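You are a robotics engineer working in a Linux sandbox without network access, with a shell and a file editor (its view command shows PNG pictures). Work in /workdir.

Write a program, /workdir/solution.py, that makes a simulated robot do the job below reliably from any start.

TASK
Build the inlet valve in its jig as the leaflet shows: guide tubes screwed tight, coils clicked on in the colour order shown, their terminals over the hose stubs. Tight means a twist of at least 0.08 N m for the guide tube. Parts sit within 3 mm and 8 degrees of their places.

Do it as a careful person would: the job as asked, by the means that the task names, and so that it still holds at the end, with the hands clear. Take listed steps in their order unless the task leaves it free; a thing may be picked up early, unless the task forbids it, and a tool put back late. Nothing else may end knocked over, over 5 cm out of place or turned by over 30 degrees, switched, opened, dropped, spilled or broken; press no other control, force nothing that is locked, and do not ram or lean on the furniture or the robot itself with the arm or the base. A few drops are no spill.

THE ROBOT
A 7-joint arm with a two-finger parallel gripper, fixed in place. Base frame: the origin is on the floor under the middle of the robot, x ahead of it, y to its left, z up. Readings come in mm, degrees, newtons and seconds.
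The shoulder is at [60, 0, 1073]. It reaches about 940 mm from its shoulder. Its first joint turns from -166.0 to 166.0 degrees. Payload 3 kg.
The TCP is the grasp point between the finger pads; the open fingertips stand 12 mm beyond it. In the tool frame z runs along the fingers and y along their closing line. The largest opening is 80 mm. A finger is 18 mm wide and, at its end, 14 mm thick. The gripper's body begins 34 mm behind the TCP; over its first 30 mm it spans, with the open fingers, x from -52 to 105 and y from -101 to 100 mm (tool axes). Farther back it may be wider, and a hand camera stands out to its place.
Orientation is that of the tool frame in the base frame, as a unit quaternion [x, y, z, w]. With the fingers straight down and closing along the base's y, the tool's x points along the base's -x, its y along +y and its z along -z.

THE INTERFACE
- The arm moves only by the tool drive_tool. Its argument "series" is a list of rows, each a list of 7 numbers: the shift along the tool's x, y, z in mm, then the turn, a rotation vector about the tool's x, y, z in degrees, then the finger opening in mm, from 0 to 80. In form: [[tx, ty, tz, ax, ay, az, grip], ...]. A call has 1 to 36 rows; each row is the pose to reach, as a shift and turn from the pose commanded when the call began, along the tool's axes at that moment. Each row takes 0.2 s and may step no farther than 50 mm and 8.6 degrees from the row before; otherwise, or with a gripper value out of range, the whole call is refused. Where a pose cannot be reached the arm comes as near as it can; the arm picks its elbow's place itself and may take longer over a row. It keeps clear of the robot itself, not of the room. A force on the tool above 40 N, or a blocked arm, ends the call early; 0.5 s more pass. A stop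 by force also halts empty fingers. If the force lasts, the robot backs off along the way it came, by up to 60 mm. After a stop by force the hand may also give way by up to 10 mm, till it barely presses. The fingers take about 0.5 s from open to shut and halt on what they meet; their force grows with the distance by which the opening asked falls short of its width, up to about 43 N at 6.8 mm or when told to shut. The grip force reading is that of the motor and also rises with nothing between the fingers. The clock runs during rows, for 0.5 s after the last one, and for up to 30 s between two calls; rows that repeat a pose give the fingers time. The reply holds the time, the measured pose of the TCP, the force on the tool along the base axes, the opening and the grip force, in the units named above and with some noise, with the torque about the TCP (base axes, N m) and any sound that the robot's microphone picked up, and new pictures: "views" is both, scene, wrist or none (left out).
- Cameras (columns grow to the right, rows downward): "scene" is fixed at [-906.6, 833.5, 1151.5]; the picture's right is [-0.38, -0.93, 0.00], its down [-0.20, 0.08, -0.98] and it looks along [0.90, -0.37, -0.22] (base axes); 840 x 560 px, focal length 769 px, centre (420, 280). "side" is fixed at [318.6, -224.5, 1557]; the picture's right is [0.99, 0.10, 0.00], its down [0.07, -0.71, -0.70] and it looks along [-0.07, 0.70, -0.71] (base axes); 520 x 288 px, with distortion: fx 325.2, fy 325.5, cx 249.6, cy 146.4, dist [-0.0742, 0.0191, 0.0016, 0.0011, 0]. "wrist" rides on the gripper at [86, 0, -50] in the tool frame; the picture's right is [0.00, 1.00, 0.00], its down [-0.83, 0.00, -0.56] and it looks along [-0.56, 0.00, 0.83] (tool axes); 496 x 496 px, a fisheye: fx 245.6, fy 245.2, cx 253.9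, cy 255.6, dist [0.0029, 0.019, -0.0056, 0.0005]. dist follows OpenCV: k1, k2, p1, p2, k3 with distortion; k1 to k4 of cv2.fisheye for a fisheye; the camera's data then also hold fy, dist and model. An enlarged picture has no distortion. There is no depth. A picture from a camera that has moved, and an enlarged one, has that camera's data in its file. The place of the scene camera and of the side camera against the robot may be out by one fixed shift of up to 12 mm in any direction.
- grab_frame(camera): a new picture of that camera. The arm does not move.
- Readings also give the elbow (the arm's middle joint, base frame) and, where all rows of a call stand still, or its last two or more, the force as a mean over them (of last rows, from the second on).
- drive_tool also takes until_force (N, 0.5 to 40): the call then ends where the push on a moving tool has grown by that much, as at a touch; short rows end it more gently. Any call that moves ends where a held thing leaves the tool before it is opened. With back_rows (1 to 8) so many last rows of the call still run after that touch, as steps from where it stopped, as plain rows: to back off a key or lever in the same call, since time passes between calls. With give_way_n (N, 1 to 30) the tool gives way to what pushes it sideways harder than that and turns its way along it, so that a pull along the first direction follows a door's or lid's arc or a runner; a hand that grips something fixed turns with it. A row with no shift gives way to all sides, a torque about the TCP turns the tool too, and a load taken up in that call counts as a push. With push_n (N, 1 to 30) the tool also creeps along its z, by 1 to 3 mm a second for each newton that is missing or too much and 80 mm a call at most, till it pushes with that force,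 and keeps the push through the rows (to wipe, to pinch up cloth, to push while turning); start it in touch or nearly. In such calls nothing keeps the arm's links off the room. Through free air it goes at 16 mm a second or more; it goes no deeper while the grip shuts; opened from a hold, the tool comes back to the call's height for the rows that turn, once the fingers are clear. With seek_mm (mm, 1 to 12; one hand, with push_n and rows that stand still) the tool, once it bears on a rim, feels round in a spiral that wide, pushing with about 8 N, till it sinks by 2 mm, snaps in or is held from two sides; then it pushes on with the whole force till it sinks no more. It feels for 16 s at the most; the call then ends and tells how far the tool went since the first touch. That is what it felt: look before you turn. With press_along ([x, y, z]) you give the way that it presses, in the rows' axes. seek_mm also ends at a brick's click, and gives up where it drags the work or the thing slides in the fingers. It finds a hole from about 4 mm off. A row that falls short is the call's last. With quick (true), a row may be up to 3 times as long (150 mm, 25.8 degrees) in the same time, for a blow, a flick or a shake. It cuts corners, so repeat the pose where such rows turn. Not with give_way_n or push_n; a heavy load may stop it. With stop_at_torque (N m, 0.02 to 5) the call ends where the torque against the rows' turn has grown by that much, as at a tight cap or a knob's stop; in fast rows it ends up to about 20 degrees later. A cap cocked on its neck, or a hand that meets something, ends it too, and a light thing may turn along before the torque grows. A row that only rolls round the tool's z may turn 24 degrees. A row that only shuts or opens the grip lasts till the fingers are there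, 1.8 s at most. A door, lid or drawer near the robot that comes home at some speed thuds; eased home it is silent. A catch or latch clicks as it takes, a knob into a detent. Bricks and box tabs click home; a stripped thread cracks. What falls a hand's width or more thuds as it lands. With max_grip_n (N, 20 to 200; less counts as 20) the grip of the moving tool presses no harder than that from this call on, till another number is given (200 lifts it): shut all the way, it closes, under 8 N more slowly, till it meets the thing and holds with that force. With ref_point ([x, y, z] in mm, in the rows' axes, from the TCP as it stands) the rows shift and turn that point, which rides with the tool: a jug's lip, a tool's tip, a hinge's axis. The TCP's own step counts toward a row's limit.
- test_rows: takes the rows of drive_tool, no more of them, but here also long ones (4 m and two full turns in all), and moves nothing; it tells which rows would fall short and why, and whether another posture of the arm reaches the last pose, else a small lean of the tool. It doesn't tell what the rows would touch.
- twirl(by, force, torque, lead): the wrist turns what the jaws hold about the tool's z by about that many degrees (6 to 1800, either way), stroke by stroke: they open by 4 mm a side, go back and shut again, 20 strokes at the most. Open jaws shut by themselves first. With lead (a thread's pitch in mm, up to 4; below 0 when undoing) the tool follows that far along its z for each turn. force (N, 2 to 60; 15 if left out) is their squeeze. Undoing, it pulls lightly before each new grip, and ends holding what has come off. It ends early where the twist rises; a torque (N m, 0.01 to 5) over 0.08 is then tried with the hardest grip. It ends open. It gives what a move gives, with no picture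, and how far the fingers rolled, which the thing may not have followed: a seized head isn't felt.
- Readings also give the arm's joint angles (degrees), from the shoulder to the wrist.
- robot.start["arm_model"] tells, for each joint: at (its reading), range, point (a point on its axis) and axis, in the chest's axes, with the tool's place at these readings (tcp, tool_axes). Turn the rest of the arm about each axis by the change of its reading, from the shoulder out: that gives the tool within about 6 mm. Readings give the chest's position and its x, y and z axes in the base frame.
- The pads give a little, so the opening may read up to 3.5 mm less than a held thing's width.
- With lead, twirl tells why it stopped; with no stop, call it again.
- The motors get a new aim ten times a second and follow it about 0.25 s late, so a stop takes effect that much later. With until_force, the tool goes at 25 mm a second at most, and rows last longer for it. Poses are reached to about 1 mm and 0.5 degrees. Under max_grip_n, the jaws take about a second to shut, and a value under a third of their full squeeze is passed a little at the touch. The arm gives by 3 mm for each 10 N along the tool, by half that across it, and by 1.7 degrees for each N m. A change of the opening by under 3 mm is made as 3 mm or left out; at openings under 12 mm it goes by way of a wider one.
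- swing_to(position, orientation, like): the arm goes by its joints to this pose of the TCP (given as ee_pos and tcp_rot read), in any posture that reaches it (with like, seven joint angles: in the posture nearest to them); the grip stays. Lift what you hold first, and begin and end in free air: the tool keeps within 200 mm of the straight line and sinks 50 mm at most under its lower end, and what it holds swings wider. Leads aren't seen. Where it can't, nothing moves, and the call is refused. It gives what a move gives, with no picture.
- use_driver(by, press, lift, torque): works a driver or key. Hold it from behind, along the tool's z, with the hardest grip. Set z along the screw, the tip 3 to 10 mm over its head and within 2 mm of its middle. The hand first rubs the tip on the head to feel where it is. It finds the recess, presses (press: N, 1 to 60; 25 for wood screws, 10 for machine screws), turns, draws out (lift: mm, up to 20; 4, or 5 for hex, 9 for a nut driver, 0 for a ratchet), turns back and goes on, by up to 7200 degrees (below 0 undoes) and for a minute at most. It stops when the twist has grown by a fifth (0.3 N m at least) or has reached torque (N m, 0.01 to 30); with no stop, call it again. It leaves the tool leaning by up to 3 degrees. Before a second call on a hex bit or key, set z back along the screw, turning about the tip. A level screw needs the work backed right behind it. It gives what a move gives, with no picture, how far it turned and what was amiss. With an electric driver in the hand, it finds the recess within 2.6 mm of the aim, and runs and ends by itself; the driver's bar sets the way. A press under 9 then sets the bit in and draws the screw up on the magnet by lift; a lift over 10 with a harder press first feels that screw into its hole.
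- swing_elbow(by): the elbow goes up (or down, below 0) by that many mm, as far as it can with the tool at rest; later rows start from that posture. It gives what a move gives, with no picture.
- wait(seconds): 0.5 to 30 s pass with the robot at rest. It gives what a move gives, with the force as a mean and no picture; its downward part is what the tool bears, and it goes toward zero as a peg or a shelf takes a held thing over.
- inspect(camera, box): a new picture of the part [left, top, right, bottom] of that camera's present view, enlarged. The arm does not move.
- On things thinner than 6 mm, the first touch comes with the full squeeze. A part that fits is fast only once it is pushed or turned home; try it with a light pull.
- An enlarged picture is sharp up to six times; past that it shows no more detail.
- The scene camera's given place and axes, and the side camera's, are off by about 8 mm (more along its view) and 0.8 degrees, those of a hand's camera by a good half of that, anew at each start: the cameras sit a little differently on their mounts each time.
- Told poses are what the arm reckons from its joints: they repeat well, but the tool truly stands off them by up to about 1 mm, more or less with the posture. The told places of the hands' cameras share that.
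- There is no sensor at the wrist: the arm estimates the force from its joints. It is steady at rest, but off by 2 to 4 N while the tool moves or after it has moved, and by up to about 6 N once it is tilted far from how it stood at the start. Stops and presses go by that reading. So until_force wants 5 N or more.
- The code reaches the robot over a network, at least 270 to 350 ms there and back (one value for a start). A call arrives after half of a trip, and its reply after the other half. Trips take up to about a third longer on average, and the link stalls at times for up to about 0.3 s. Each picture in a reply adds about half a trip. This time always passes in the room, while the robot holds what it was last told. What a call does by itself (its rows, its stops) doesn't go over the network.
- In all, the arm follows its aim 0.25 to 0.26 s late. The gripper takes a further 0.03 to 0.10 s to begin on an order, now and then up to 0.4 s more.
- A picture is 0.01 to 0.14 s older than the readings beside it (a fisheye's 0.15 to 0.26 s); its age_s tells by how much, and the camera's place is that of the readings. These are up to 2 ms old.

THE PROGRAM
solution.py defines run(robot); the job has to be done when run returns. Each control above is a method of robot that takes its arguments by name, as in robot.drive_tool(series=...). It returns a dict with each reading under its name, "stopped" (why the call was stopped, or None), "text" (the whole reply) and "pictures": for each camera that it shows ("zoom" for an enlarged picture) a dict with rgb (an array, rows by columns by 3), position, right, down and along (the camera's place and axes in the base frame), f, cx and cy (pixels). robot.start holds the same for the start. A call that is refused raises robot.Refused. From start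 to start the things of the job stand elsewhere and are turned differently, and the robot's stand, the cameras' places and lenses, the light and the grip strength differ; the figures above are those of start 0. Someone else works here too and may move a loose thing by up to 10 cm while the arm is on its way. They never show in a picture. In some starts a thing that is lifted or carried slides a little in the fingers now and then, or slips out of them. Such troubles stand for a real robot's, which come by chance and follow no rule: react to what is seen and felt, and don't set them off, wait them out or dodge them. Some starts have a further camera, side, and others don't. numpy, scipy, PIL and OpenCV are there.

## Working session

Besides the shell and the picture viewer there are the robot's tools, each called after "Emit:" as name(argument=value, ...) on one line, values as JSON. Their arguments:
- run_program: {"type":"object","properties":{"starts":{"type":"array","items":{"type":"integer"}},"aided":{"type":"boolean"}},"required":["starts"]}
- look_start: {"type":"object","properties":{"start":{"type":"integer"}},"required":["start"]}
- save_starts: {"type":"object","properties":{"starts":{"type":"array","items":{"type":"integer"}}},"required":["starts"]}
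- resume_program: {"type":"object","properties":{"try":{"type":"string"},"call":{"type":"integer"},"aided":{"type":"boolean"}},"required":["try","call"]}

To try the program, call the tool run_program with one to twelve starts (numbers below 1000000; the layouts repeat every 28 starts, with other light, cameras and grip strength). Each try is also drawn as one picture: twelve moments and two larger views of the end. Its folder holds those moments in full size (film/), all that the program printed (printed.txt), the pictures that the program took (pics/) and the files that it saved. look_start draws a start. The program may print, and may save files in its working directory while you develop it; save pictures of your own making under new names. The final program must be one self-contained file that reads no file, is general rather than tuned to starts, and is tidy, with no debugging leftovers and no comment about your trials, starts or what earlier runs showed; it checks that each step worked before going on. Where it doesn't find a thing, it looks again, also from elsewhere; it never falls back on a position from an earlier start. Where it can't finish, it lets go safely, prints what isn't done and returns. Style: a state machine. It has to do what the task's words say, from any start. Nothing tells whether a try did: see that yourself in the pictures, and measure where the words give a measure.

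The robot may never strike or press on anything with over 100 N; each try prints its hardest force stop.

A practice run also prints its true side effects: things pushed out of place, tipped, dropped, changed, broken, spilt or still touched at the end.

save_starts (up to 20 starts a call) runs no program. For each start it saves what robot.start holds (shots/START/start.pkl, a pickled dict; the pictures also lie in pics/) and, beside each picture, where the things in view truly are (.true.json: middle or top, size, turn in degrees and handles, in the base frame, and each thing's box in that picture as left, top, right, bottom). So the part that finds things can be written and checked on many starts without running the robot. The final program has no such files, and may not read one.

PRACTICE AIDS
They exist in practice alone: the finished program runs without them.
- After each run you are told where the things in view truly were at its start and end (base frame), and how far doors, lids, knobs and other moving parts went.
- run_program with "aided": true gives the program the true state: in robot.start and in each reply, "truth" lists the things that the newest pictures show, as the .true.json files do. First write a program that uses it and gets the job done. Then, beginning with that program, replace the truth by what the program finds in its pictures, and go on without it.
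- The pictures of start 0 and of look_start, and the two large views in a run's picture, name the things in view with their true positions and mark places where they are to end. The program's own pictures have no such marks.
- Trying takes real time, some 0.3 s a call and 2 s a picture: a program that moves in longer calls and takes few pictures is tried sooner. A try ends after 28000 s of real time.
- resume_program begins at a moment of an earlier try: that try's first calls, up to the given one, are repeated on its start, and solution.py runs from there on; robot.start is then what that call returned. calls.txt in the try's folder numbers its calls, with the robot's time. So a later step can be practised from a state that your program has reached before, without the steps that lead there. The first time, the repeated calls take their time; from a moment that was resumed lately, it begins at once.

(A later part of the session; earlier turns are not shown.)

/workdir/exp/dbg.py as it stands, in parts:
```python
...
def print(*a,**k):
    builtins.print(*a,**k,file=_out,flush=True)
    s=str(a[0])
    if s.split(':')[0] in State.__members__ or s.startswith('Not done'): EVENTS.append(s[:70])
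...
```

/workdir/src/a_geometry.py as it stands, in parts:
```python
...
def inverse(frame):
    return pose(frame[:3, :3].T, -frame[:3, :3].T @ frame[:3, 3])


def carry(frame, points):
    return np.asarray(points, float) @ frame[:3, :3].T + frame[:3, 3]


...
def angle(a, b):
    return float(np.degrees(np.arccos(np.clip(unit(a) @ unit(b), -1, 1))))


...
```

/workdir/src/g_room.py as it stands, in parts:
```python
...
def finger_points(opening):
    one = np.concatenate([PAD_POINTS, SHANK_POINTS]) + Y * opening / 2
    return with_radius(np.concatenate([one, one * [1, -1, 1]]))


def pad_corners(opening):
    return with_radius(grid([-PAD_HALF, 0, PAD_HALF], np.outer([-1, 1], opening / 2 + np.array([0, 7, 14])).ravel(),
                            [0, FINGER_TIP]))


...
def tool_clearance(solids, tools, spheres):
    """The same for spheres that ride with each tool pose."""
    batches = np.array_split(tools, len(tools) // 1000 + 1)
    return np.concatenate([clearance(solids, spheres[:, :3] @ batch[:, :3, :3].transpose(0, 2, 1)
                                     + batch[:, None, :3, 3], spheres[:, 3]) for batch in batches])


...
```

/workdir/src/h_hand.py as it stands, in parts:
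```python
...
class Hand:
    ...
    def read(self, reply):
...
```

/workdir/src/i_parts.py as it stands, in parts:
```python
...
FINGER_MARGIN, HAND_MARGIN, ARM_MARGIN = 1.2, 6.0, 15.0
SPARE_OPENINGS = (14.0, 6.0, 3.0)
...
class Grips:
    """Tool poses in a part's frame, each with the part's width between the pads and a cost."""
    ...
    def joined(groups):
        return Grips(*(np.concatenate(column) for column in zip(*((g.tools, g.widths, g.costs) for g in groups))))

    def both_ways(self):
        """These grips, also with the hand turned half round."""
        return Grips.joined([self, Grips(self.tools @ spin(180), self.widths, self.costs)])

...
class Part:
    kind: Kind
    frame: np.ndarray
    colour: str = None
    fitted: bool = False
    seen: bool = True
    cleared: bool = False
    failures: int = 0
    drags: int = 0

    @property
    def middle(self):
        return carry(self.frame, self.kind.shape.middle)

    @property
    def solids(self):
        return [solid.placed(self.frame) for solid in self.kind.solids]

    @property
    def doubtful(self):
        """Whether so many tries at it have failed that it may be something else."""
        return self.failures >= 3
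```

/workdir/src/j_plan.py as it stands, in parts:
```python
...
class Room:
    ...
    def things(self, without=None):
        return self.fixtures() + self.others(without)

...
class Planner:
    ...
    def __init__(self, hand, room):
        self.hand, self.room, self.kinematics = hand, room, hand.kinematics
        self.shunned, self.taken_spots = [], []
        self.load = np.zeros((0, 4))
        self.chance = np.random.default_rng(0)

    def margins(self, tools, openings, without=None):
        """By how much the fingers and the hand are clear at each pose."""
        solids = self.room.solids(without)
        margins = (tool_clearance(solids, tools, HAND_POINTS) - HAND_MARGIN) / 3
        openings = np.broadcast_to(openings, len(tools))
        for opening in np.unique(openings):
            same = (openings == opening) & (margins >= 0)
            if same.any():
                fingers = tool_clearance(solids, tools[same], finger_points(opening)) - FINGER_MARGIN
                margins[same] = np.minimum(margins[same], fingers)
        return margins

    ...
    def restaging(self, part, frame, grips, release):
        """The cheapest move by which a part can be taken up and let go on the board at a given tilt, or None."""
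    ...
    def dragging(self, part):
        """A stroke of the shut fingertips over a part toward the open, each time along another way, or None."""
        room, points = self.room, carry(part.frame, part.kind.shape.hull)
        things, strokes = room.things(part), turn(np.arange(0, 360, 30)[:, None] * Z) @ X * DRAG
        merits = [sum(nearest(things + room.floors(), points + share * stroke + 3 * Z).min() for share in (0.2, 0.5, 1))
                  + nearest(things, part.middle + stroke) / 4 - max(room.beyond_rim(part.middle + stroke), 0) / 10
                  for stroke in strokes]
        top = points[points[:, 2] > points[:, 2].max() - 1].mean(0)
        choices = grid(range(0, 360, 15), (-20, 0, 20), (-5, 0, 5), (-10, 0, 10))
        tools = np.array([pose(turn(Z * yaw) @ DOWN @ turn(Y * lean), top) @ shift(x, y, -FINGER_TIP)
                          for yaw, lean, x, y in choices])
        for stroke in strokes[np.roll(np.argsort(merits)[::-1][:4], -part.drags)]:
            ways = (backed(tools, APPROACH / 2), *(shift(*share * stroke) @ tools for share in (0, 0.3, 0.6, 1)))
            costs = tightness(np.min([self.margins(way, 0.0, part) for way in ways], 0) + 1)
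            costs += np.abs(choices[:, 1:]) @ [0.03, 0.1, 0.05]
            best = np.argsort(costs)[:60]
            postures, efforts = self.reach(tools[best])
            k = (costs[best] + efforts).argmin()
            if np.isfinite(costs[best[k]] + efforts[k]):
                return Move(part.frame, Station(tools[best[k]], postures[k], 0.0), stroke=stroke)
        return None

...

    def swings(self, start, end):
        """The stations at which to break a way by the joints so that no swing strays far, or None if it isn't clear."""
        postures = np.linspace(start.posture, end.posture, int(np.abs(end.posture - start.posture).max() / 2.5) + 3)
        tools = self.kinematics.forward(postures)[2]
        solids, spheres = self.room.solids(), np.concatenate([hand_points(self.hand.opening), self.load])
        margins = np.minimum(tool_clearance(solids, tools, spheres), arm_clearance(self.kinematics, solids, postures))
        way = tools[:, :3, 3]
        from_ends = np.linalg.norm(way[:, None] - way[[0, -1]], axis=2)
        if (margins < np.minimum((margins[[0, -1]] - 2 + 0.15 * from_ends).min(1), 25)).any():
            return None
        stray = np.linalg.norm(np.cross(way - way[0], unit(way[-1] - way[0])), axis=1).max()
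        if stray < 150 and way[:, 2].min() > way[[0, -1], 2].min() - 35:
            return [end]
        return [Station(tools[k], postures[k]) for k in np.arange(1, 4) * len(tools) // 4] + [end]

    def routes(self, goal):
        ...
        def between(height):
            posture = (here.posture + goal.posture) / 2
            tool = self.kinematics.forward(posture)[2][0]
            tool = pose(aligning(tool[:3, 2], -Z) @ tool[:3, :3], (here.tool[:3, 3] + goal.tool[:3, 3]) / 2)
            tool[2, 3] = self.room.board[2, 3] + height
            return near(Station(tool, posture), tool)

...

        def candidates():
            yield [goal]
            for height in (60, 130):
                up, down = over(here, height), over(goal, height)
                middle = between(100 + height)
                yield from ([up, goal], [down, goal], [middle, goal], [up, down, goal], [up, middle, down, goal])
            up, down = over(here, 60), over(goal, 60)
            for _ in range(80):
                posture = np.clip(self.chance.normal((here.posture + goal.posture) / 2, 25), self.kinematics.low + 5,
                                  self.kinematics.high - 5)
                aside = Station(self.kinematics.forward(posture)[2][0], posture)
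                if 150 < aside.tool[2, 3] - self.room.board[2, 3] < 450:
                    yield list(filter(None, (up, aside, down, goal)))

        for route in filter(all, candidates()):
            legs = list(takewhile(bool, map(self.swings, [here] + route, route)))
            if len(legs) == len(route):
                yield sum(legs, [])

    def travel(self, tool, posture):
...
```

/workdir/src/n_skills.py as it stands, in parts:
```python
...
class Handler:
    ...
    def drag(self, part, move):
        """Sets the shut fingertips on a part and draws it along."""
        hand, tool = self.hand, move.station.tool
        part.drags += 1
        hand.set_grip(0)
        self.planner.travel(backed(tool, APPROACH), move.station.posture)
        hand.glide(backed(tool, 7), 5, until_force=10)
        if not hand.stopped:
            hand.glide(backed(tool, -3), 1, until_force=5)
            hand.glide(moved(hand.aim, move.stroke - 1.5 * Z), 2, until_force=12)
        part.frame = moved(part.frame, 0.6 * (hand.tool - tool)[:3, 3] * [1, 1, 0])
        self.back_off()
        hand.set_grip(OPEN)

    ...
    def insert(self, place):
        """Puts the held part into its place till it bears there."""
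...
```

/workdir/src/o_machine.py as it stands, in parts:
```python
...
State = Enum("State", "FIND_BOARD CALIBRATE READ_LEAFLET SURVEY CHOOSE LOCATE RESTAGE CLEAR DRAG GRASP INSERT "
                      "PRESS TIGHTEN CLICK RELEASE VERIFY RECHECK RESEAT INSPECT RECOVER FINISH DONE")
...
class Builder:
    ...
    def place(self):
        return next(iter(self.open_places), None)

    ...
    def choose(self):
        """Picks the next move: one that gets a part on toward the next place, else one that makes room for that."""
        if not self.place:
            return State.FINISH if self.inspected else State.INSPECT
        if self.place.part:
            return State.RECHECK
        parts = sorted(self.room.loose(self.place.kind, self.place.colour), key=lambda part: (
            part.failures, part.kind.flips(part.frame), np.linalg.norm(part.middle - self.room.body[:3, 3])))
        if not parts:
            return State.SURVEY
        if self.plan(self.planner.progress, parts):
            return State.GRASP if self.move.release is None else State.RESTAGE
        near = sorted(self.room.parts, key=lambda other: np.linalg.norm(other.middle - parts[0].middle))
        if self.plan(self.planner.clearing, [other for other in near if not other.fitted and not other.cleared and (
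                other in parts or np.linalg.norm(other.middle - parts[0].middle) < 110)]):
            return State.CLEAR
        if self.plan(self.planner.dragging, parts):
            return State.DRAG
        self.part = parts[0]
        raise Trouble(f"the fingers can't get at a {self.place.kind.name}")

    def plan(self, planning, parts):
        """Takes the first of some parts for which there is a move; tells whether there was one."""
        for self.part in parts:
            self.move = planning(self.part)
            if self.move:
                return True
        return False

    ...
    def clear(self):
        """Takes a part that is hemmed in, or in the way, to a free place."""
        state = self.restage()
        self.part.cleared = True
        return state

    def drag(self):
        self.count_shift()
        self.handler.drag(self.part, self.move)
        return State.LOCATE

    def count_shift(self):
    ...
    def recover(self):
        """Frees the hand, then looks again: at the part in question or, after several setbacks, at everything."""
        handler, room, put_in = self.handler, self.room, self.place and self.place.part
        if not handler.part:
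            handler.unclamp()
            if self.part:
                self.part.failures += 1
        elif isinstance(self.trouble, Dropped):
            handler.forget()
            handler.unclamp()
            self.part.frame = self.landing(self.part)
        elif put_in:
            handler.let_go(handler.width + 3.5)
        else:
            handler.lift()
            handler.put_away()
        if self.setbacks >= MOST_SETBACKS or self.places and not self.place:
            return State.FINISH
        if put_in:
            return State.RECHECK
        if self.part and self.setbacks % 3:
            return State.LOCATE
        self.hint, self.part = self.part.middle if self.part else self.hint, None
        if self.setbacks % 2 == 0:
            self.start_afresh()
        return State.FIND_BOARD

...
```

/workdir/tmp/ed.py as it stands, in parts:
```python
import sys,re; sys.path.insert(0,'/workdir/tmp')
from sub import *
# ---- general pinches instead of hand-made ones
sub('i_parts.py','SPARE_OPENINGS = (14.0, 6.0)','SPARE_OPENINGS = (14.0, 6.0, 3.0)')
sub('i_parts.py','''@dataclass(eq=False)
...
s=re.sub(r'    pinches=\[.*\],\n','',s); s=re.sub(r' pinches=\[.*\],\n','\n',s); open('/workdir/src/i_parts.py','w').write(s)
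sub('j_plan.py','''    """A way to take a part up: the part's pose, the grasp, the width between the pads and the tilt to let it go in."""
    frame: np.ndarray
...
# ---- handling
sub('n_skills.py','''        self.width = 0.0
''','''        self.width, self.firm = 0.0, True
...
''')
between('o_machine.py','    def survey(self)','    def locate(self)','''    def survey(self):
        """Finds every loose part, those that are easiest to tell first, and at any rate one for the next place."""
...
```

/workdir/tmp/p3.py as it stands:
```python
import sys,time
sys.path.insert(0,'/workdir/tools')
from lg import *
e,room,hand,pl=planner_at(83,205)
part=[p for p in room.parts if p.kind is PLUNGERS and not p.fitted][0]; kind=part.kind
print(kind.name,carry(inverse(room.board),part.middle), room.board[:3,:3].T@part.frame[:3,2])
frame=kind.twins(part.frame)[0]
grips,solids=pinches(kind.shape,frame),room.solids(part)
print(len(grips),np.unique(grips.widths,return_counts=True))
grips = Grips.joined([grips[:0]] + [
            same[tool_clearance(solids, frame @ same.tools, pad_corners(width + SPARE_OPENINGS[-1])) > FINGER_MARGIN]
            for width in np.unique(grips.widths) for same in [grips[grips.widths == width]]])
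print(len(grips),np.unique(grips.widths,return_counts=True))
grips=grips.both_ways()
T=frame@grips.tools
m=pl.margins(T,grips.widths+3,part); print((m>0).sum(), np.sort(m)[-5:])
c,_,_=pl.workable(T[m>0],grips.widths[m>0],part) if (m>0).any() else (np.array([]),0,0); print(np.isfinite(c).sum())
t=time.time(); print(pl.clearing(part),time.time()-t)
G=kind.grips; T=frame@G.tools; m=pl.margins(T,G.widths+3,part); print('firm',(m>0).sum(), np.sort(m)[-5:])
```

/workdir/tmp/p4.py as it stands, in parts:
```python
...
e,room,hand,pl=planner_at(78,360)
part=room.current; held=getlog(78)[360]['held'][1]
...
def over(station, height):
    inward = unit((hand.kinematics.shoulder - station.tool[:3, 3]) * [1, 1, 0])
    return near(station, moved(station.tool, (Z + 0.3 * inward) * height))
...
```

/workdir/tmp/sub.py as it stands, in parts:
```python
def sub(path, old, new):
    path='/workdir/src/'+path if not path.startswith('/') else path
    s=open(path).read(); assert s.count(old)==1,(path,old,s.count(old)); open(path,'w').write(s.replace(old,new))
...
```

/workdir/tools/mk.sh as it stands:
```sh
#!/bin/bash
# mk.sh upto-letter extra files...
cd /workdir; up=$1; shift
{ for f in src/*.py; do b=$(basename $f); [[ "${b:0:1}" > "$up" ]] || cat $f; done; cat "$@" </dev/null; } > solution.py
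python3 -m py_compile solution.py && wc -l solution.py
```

```bash
cd /workdir && export OMP_NUM_THREADS=1 OPENBLAS_NUM_THREADS=1 && rm -rf src_v3 && cp -r src src_v3 && cat tmp/sub.py && python3 - <<'E'
import sys; sys.path.insert(0,'/workdir/tmp')
from sub import *
import inspect
def rep(f,a,b):
    p='/workdir/src/'+f; s=open(p).read(); assert s.count(a)==1,(f,a,s.count(a)); open(p,'w').write(s.replace(a,b))
J='j_plan.py'
rep(J,'''    def swings(self, start, end):
        """The stations at which to break a way by the joints so that no swing strays far, or None if it isn't clear."""
''','''    def swings(self, start, end, ample):
        """The stations at which to break a way by the joints so that no swing strays far, or None if it isn't clear.

        Away from its ends, the way has to keep an ample distance from all things.
        """
''')
rep(J,"0.15 * from_ends).min(1), 25)).any():","0.15 * from_ends).min(1), ample)).any():")
rep(J,'''        def candidates():
            yield [goal]
            for height in (60, 130):
                up, down = over(here, height), over(goal, height)
                middle = between(100 + height)
                yield from ([up, goal], [down, goal], [middle, goal], [up, down, goal], [up, middle, down, goal])
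            up, down''','''        def plain():
            yield [goal]
            for height in (60, 130):
                up, down = over(here, height), over(goal, height)
                middle = between(100 + height)
                yield from ([up, goal], [down, goal], [middle, goal], [up, down, goal], [up, middle, down, goal])

        def detours():
            up, down''')
rep(J,'''        for route in filter(all, candidates()):
            legs = list(takewhile(bool, map(self.swings, [here] + route, route)))
            if len(legs) == len(route):
                yield sum(legs, [])
''','''        for candidates, ample in ((plain(), 25), (plain(), 12), (detours(), 18)):
            for route in filter(all, candidates):
                legs = list(takewhile(bool, (self.swings(*ends, ample) for ends in zip([here] + route, route))))
                if len(legs) == len(route):
                    yield sum(legs, [])
''')
rep(J,'''        self.shunned, self.taken_spots = [], []
''','''        self.shunned, self.taken_spots = [], []
        self.finger_margin = FINGER_MARGIN
''')
rep(J,"finger_points(opening)) - FINGER_MARGIN","finger_points(opening)) - self.finger_margin")
rep(J,'''        grips = Grips.joined([grips[:0]] + [
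            same[tool_clearance(solids, frame @ same.tools, pad_corners(width + SPARE_OPENINGS[-1])) > FINGER_MARGIN]
            for width in np.unique(grips.widths) for same in [grips[grips.widths == width]]])
        move = self.restaging(part, frame, grips.both_ways(), tilt)
''','''        clear = np.zeros(len(grips))
        for width in np.unique(grips.widths):
            same = grips.widths == width
            clear[same] = tool_clearance(solids, frame @ grips.tools[same], pad_corners(width + SPARE_OPENINGS[-1]))
        move = self.restaging(part, frame, grips[clear > self.finger_margin].both_ways(), tilt)
''')
rep(J,'''        """A stroke of the shut fingertips over a part toward the open, each time along another way, or None."""''',
'''        """A stroke of the shut fingertips over a part toward the open, each time a somewhat other one, or None."""''')
rep(J,"strokes[np.roll(np.argsort(merits)[::-1][:4], -part.drags)]","strokes[self.chance.permutation(np.argsort(merits)[-4:])]")
rep(J,"costs += np.abs(choices[:, 1:]) @ [0.03, 0.1, 0.05]","costs += np.abs(choices[:, 1:]) @ [0.03, 0.1, 0.05] + self.chance.random(len(costs))")
rep('i_parts.py',"    drags: int = 0\n","")
rep('n_skills.py',"        part.drags += 1\n","")
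O='o_machine.py'
rep(O,'''        if self.plan(self.planner.progress, parts):
            return State.GRASP if self.move.release is None else State.RESTAGE
        near = sorted(self.room.parts, key=lambda other: np.linalg.norm(other.middle - parts[0].middle))
        if self.plan(self.planner.clearing, [other for other in near if not other.fitted and not other.cleared and (
                other in parts or np.linalg.norm(other.middle - parts[0].middle) < 110)]):
            return State.CLEAR
''','''        near = sorted(self.room.parts, key=lambda other: np.linalg.norm(other.middle - parts[0].middle))
        movable = [other for other in near if not other.fitted and not other.cleared
                   and (other in parts or np.linalg.norm(other.middle - parts[0].middle) < 110)]
        for self.planner.finger_margin in (FINGER_MARGIN, 0.0):
            if self.plan(self.planner.progress, parts):
                return State.GRASP if self.move.release is None else State.RESTAGE
            if self.plan(self.planner.clearing, movable):
                return State.CLEAR
        self.planner.finger_margin = FINGER_MARGIN
''')
rep(O,'''        handler, room, put_in = self.handler, self.room, self.place and self.place.part
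''','''        handler, put_in = self.handler, self.place and self.place.part
''')
rep(O,'''        self.handler.drag(self.part, self.move)
''','''        self.handler.drag(self.part, self.move)
        self.part.cleared = False
''')
E
cat >> tmp/p3.py <<'E'
pl.finger_margin=0.0
for f in (pl.progress,pl.clearing):
    t=time.time(); mv=f(part); print(mv and (mv.width,mv.firm,mv.station.opening,angle(mv.station.tool[:3,2],-Z),carry(inverse(room.board),mv.station.tool[:3,3])),time.time()-t)
E
python3 tmp/p3.py; python3 - <<'E'
s=open('/workdir/tmp/p4.py').read().split('print(hand.kinematics.low')[0]
exec(s)
E
```

```text
def sub(path, old, new):
    path='/workdir/src/'+path if not path.startswith('/') else path
    s=open(path).read(); assert s.count(old)==1,(path,old,s.count(old)); open(path,'w').write(s.replace(old,new))
def between(path, a, b, new):
    path='/workdir/src/'+path
    s=open(path).read(); i=s.index(a); j=s.index(b,i) if b else len(s); open(path,'w').write(s[:i]+new+s[j:])
plunger [-40.44 -26.94   7.75] [-0.6  -0.79 -0.12]
19254 (array([ 9., 10., 11., 12., 13., 14., 15., 16., 17., 18., 19., 20., 21., 22., 23., 24., 25., 26., 27., 28., 29.]), array([   8, 2366, 3160, 1758, 1119,  897,  656,  547,  319,  313,  173,  164,  105,   38,  130,  185,  354,  439,  744, 1634, 4145]))
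28 (array([10., 11., 12., 13., 14.]), array([10,  6,  8,  3,  1]))
0 [-1.82 -1.54 -1.54 -0.18 -0.18]
0
None 1.8474879264831543
firm 0 [-0.02 -0.02 -0.01 -0.01 -0.  ]
None 1.0253472328186035
(np.float64(10.0), False, np.float64(16.0), 40.00000000000001, array([-51.22, -39.24,  17.68])) 1.792302131652832
[ 20.97  18.15  -4.69 135.35   3.26  26.59 -78.87]
[  26.96   16.72    0.    138.69   -0.     24.58 -152.87]
2 0.3305830955505371
```

```bash
cd /workdir && tools/mk.sh z exp/dbg.py
```

```text
2671 solution.py
```

Emit:
run_program(starts=[90,93,94,95,96,101], aided=true)

```text
start 90: the program ran to its end; ended at 1779 s after 845 calls; force stops 1, the hardest at 40 N; side effects: none; picture: runs/028_start90/film.png
truly, at the start (base frame, mm): diaphragm middle [551.0, 443.0, 764.0], turned -118.0 degrees; plunger middle [477.0, 522.0, 768.0], turned 142.0 degrees; diaphragm middle [490.0, 395.0, 764.0], turned 136.0 degrees; plunger middle [485.0, 557.0, 768.0], turned 91.0 degrees; diaphragm middle [509.0, 628.0, 764.0], turned -40.0 degrees; plunger middle [558.0, 669.0, 754.0], turned 90.0 degrees; inlet strainer middle [546.0, 560.0, 767.0], turned -42.0 degrees; guide tube middle [520.0, 238.0, 767.0], turned 34.0 degrees; red coil middle [670.0, 50.0, 769.0], turned 18.0 degrees; guide tube middle [676.0, 208.0, 767.0], turned 178.0 degrees; blue coil middle [488.0, -29.0, 769.0], turned 1.0 degrees; guide tube middle [510.0, 83.0, 767.0], turned 66.0 degrees; green coil middle [707.0, 127.0, 769.0], turned 126.0 degrees; inlet valve body middle [591.0, 300.0, 778.0], turned -90.0 degrees; inlet valve board middle [600.0, 300.0, 751.0], turned -90.0 degrees
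truly, at the end (base frame, mm): diaphragm middle [601.0, 276.0, 786.0], turned -144.0 degrees; diaphragm middle [601.0, 326.0, 786.0], turned 111.0 degrees; diaphragm middle [600.0, 226.0, 786.0], turned -59.0 degrees; inlet strainer middle [600.0, 375.0, 801.0], turned 90.0 degrees; guide tube middle [600.0, 225.0, 808.0], turned 132.0 degrees; red coil middle [593.0, 325.0, 816.0], turned -90.0 degrees; guide tube middle [600.0, 325.0, 808.0], turned 141.0 degrees; blue coil middle [593.0, 275.0, 816.0], turned -90.0 degrees; guide tube middle [600.0, 275.0, 808.0], turned -50.0 degrees; green coil middle [593.0, 225.0, 816.0], turned -90.0 degrees; inlet valve body middle [591.0, 300.0, 778.0], turned -90.0 degrees; inlet valve board middle [600.0, 300.0, 751.0], turned -90.0 degrees; inlet valve leaflet middle [903.0, 272.0, 873.0], turned -74.0 degrees
truly, parts that move: orange gun brake knob turns from 0 (shut) to 180 (open) degrees: 0 at the start, 0 to 0 on the way, 0 at the end; orange gun hub turns from 0 (shut) to 360 (open) degrees: -0 at the start, -0 to -0 on the way, -0 at the end
real 1185 cpu 162 MB 511 pics 196 feels 0 not done 0 [] 0 ["GRASP: the diaphragm isn't where it was"] 1

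start 93: the program ran to its end; ended at 1729 s after 795 calls; force stops 0; side effects: none; picture: runs/028_start93/film.png
truly, at the start (base frame, mm): diaphragm middle [71.0, 669.0, 764.0], turned 158.0 degrees; plunger middle [186.0, 838.0, 768.0], turned 103.0 degrees; diaphragm middle [260.0, 447.0, 764.0], turned 88.0 degrees; plunger middle [186.0, 781.0, 768.0], turned -177.0 degrees; diaphragm middle [204.0, 486.0, 764.0], turned -34.0 degrees; plunger middle [241.0, 805.0, 754.0], turned 19.0 degrees; inlet strainer middle [136.0, 763.0, 767.0], turned 75.0 degrees; guide tube middle [601.0, 421.0, 767.0], turned 92.0 degrees; red coil middle [480.0, 532.0, 769.0], turned 99.0 degrees; guide tube middle [296.0, 352.0, 758.0], turned -146.0 degrees; blue coil middle [548.0, 330.0, 769.0], turned 126.0 degrees; guide tube middle [472.0, 234.0, 767.0], turned -86.0 degrees; green coil middle [441.0, 417.0, 769.0], turned 74.0 degrees
truly, at the end (base frame, mm): diaphragm middle [371.0, 477.0, 786.0], turned 98.0 degrees; diaphragm middle [300.0, 548.0, 786.0], turned 91.0 degrees; diaphragm middle [336.0, 512.0, 786.0], turned -34.0 degrees; inlet strainer middle [265.0, 583.0, 801.0], turned 136.0 degrees; guide tube middle [300.0, 547.0, 808.0], turned -30.0 degrees; red coil middle [295.0, 542.0, 816.0], turned -45.0 degrees; guide tube middle [371.0, 477.0, 808.0], turned -13.0 degrees; blue coil middle [331.0, 507.0, 816.0], turned -45.0 degrees; guide tube middle [336.0, 512.0, 808.0], turned -51.0 degrees; green coil middle [366.0, 471.0, 816.0], turned -45.0 degrees; inlet valve body middle [312.0, 524.0, 778.0], turned -45.0 degrees; inlet valve board middle [318.0, 530.0, 751.0], turned -45.0 degrees; inlet valve leaflet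 middle [503.0, 766.0, 873.0], turned -37.0 degrees
truly, parts that move: orange gun brake knob turns from 0 (shut) to 180 (open) degrees: 0 at the start, 0 to 0 on the way, 0 at the end
real 1166 cpu 142 MB 467 pics 186 feels 1 not done 0 [] 0 ['slid', 'slid'] 2

start 94: the program ran to its end; ended at 1862 s after 837 calls; force stops 0; side effects: none; picture: runs/028_start94/film.png
truly, at the start (base frame, mm): diaphragm middle [780.0, 73.0, 764.0], turned 13.0 degrees; plunger middle [669.0, 28.0, 768.0], turned 73.0 degrees; diaphragm middle [798.0, -154.0, 764.0], turned -102.0 degrees; plunger middle [935.0, -42.0, 754.0], turned 43.0 degrees; diaphragm middle [897.0, -28.0, 764.0], turned 44.0 degrees; plunger middle [719.0, 122.0, 768.0], turned 117.0 degrees; inlet strainer middle [622.0, -11.0, 767.0], turned -61.0 degrees; guide tube middle [437.0, -184.0, 767.0], turned 165.0 degrees; red coil middle [311.0, -289.0, 769.0], turned -131.0 degrees; guide tube middle [329.0, -213.0, 753.0], turned -71.0 degrees; blue coil middle [683.0, -253.0, 769.0], turned -176.0 degrees; guide tube middle [400.0, -347.0, 767.0], turned -175.0 degrees; green coil middle [481.0, -454.0, 769.0], turned -115.0 degrees
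truly, at the end (base frame, mm): diaphragm middle [619.0, -159.0, 786.0], turned 25.0 degrees; plunger middle [654.0, -124.0, 802.0], turned 53.0 degrees; diaphragm middle [655.0, -124.0, 786.0], turned -101.0 degrees; plunger middle [584.0, -194.0, 802.0], turned 74.0 degrees; diaphragm middle [584.0, -194.0, 786.0], turned 19.0 degrees; plunger middle [619.0, -158.0, 802.0], turned 73.0 degrees; inlet strainer middle [689.0, -89.0, 801.0], turned -135.0 degrees; guide tube middle [654.0, -124.0, 808.0], turned 56.0 degrees; red coil middle [649.0, -118.0, 816.0], turned -135.0 degrees; guide tube middle [584.0, -194.0, 808.0], turned -121.0 degrees; blue coil middle [614.0, -154.0, 816.0], turned -135.0 degrees; guide tube middle [619.0, -159.0, 808.0], turned 160.0 degrees; green coil middle [578.0, -189.0, 816.0], turned -135.0 degrees; inlet valve body middle [630.0, -135.0, 778.0], turned -135.0 degrees; inlet valve board middle [636.0, -141.0, 751.0], turned -135.0 degrees; inlet valve leaflet middle [904.0, -283.0, 873.0], turned -127.0 degrees
truly, parts that move: orange gun brake knob turns from 0 (shut) to 180 (open) degrees: 0 at the start, 0 to 0 on the way, 0 at the end; orange gun hub turns from 0 (shut) to 360 (open) degrees: -0 at the start, -0 to -0 on the way, -0 at the end
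real 1264 cpu 147 MB 494 pics 191 feels 2 not done 0 [] 0 ['slid', 'slid', 'slid'] 4

start 95: the program ran to its end; ended at 2012 s after 925 calls; force stops 0; side effects: none; picture: runs/028_start95/film.png
truly, at the start (base frame, mm): diaphragm middle [532.0, 615.0, 764.0], turned -96.0 degrees; plunger middle [376.0, 582.0, 768.0], turned 162.0 degrees; diaphragm middle [542.0, 716.0, 750.0], turned -32.0 degrees; plunger middle [558.0, 662.0, 768.0], turned 169.0 degrees; diaphragm middle [573.0, 481.0, 764.0], turned 75.0 degrees; plunger middle [448.0, 551.0, 768.0], turned 35.0 degrees; inlet strainer middle [388.0, 283.0, 767.0], turned 171.0 degrees; guide tube middle [353.0, 201.0, 758.0], turned 137.0 degrees; red coil middle [577.0, 220.0, 769.0], turned -47.0 degrees; guide tube middle [617.0, 80.0, 767.0], turned -103.0 degrees; blue coil middle [547.0, -39.0, 756.0], turned -16.0 degrees; guide tube middle [642.0, 146.0, 761.0], turned 4.0 degrees; green coil middle [612.0, 411.0, 769.0], turned 140.0 degrees
truly, at the end (base frame, mm): diaphragm middle [500.0, 325.0, 786.0], turned -62.0 degrees; plunger middle [500.0, 325.0, 802.0], turned 153.0 degrees; diaphragm middle [500.0, 276.0, 786.0], turned -89.0 degrees; plunger middle [499.0, 275.0, 802.0], turned -170.0 degrees; diaphragm middle [501.0, 375.0, 786.0], turned 93.0 degrees; plunger middle [500.0, 375.0, 802.0], turned 28.0 degrees; inlet strainer middle [500.0, 425.0, 801.0], turned 87.0 degrees; guide tube middle [500.0, 325.0, 808.0], turned 50.0 degrees; red coil middle [493.0, 375.0, 816.0], turned -90.0 degrees; guide tube middle [500.0, 375.0, 808.0], turned -118.0 degrees; blue coil middle [493.0, 325.0, 816.0], turned -90.0 degrees; guide tube middle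 [500.0, 275.0, 808.0], turned -15.0 degrees; green coil middle [492.0, 275.0, 816.0], turned -90.0 degrees; inlet valve body middle [491.0, 350.0, 778.0], turned -90.0 degrees; inlet valve board middle [500.0, 350.0, 751.0], turned -90.0 degrees; inlet valve leaflet middle [791.0, 423.0, 873.0], turned -89.0 degrees
truly, parts that move: orange gun brake knob turns from 0 (shut) to 180 (open) degrees: 0 at the start, 0 to 0 on the way, 0 at the end; orange gun hub turns from 0 (shut) to 360 (open) degrees: -0 at the start, -0 to -0 on the way, -0 at the end
real 1315 cpu 179 MB 498 pics 209 feels 0 not done 0 [] 0 [] 0

start 96: the program ran to its end; ended at 1938 s after 972 calls; force stops 0; side effects: none; picture: runs/028_start96/film.png
truly, at the start (base frame, mm): diaphragm middle [423.0, 526.0, 764.0], turned -40.0 degrees; plunger middle [380.0, 485.0, 768.0], turned -114.0 degrees; diaphragm middle [481.0, 530.0, 764.0], turned 115.0 degrees; plunger middle [336.0, 366.0, 768.0], turned 55.0 degrees; diaphragm middle [571.0, 227.0, 764.0], turned 164.0 degrees; plunger middle [595.0, 498.0, 745.0], turned -89.0 degrees; inlet strainer middle [323.0, 252.0, 767.0], turned -106.0 degrees; guide tube middle [464.0, 3.0, 767.0], turned -106.0 degrees; red coil middle [333.0, -87.0, 769.0], turned -164.0 degrees; guide tube middle [425.0, -88.0, 767.0], turned -158.0 degrees; blue coil middle [518.0, 202.0, 769.0], turned 30.0 degrees; guide tube middle [548.0, 80.0, 767.0], turned -163.0 degrees; green coil middle [607.0, -108.0, 755.0], turned 117.0 degrees; inlet valve body middle [441.0, 200.0, 778.0], turned -90.0 degrees; inlet valve board middle [450.0, 200.0, 751.0], turned -90.0 degrees
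truly, at the end (base frame, mm): diaphragm middle [450.0, 175.0, 786.0], turned -53.0 degrees; diaphragm middle [450.0, 125.0, 786.0], turned 90.0 degrees; plunger middle [450.0, 225.0, 802.0], turned 19.0 degrees; diaphragm middle [450.0, 225.0, 786.0], turned 177.0 degrees; inlet strainer middle [450.0, 275.0, 801.0], turned -90.0 degrees; guide tube middle [450.0, 174.0, 808.0], turned 142.0 degrees; red coil middle [442.0, 225.0, 816.0], turned -90.0 degrees; guide tube middle [450.0, 124.0, 808.0], turned -79.0 degrees; blue coil middle [442.0, 175.0, 816.0], turned -90.0 degrees; guide tube middle [450.0, 224.0, 808.0], turned 133.0 degrees; green coil middle [442.0, 124.0, 816.0], turned -90.0 degrees; inlet valve body middle [441.0, 199.0, 778.0], turned -90.0 degrees; inlet valve board middle [450.0, 200.0, 751.0], turned -90.0 degrees; inlet valve leaflet middle [712.0, 165.0, 873.0], turned -91.0 degrees
truly, parts that move: orange gun brake knob turns from 0 (shut) to 180 (open) degrees: 0 at the start, 0 to 0 on the way, 0 at the end; orange gun hub turns from 0 (shut) to 360 (open) degrees: -0 at the start, -0 to -0 on the way, -0 at the end
real 1307 cpu 182 MB 526 pics 216 feels 1 not done 0 [] 0 ["GRASP: the diaphragm isn't where it was", 'slid'] 2

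start 101: the program ran to its end; ended at 1863 s after 868 calls; force stops 0; side effects: none; picture: runs/028_start101/film.png
truly, at the start (base frame, mm): diaphragm middle [667.0, 358.0, 764.0], turned -60.0 degrees; plunger middle [568.0, 427.0, 768.0], turned -101.0 degrees; diaphragm middle [487.0, 323.0, 764.0], turned -101.0 degrees; plunger middle [580.0, 666.0, 745.0], turned -178.0 degrees; diaphragm middle [541.0, 592.0, 764.0], turned -28.0 degrees; plunger middle [491.0, 527.0, 768.0], turned -177.0 degrees; inlet strainer middle [543.0, 535.0, 767.0], turned -105.0 degrees; guide tube middle [671.0, 281.0, 767.0], turned 36.0 degrees; red coil middle [518.0, 63.0, 769.0], turned 70.0 degrees; guide tube middle [762.0, 256.0, 753.0], turned 130.0 degrees; blue coil middle [772.0, 7.0, 756.0], turned 121.0 degrees; guide tube middle [600.0, 6.0, 767.0], turned 58.0 degrees; green coil middle [670.0, 188.0, 769.0], turned 89.0 degrees
truly, at the end (base frame, mm): diaphragm middle [599.0, 225.0, 786.0], turned -96.0 degrees; inlet strainer middle [600.0, 374.0, 801.0], turned -89.0 degrees; guide tube middle [600.0, 324.0, 808.0], turned 163.0 degrees; red coil middle [592.0, 324.0, 816.0], turned -90.0 degrees; guide tube middle [600.0, 224.0, 808.0], turned -40.0 degrees; blue coil middle [592.0, 274.0, 816.0], turned -90.0 degrees; guide tube middle [600.0, 274.0, 808.0], turned -72.0 degrees; green coil middle [592.0, 224.0, 816.0], turned -90.0 degrees; inlet valve body middle [591.0, 299.0, 778.0], turned -90.0 degrees; inlet valve board middle [600.0, 300.0, 751.0], turned -90.0 degrees; inlet valve leaflet middle [883.0, 362.0, 873.0], turned -93.0 degrees
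truly, parts that move: orange gun brake knob turns from 0 (shut) to 180 (open) degrees: 0 at the start, 0 to 0 on the way, 0 at the end; orange gun hub turns from 0 (shut) to 360 (open) degrees: -0 at the start, -0 to -0 on the way, -0 at the end
real 1266 cpu 168 MB 514 pics 195 feels 3 not done 0 [] 0 [] 2
```

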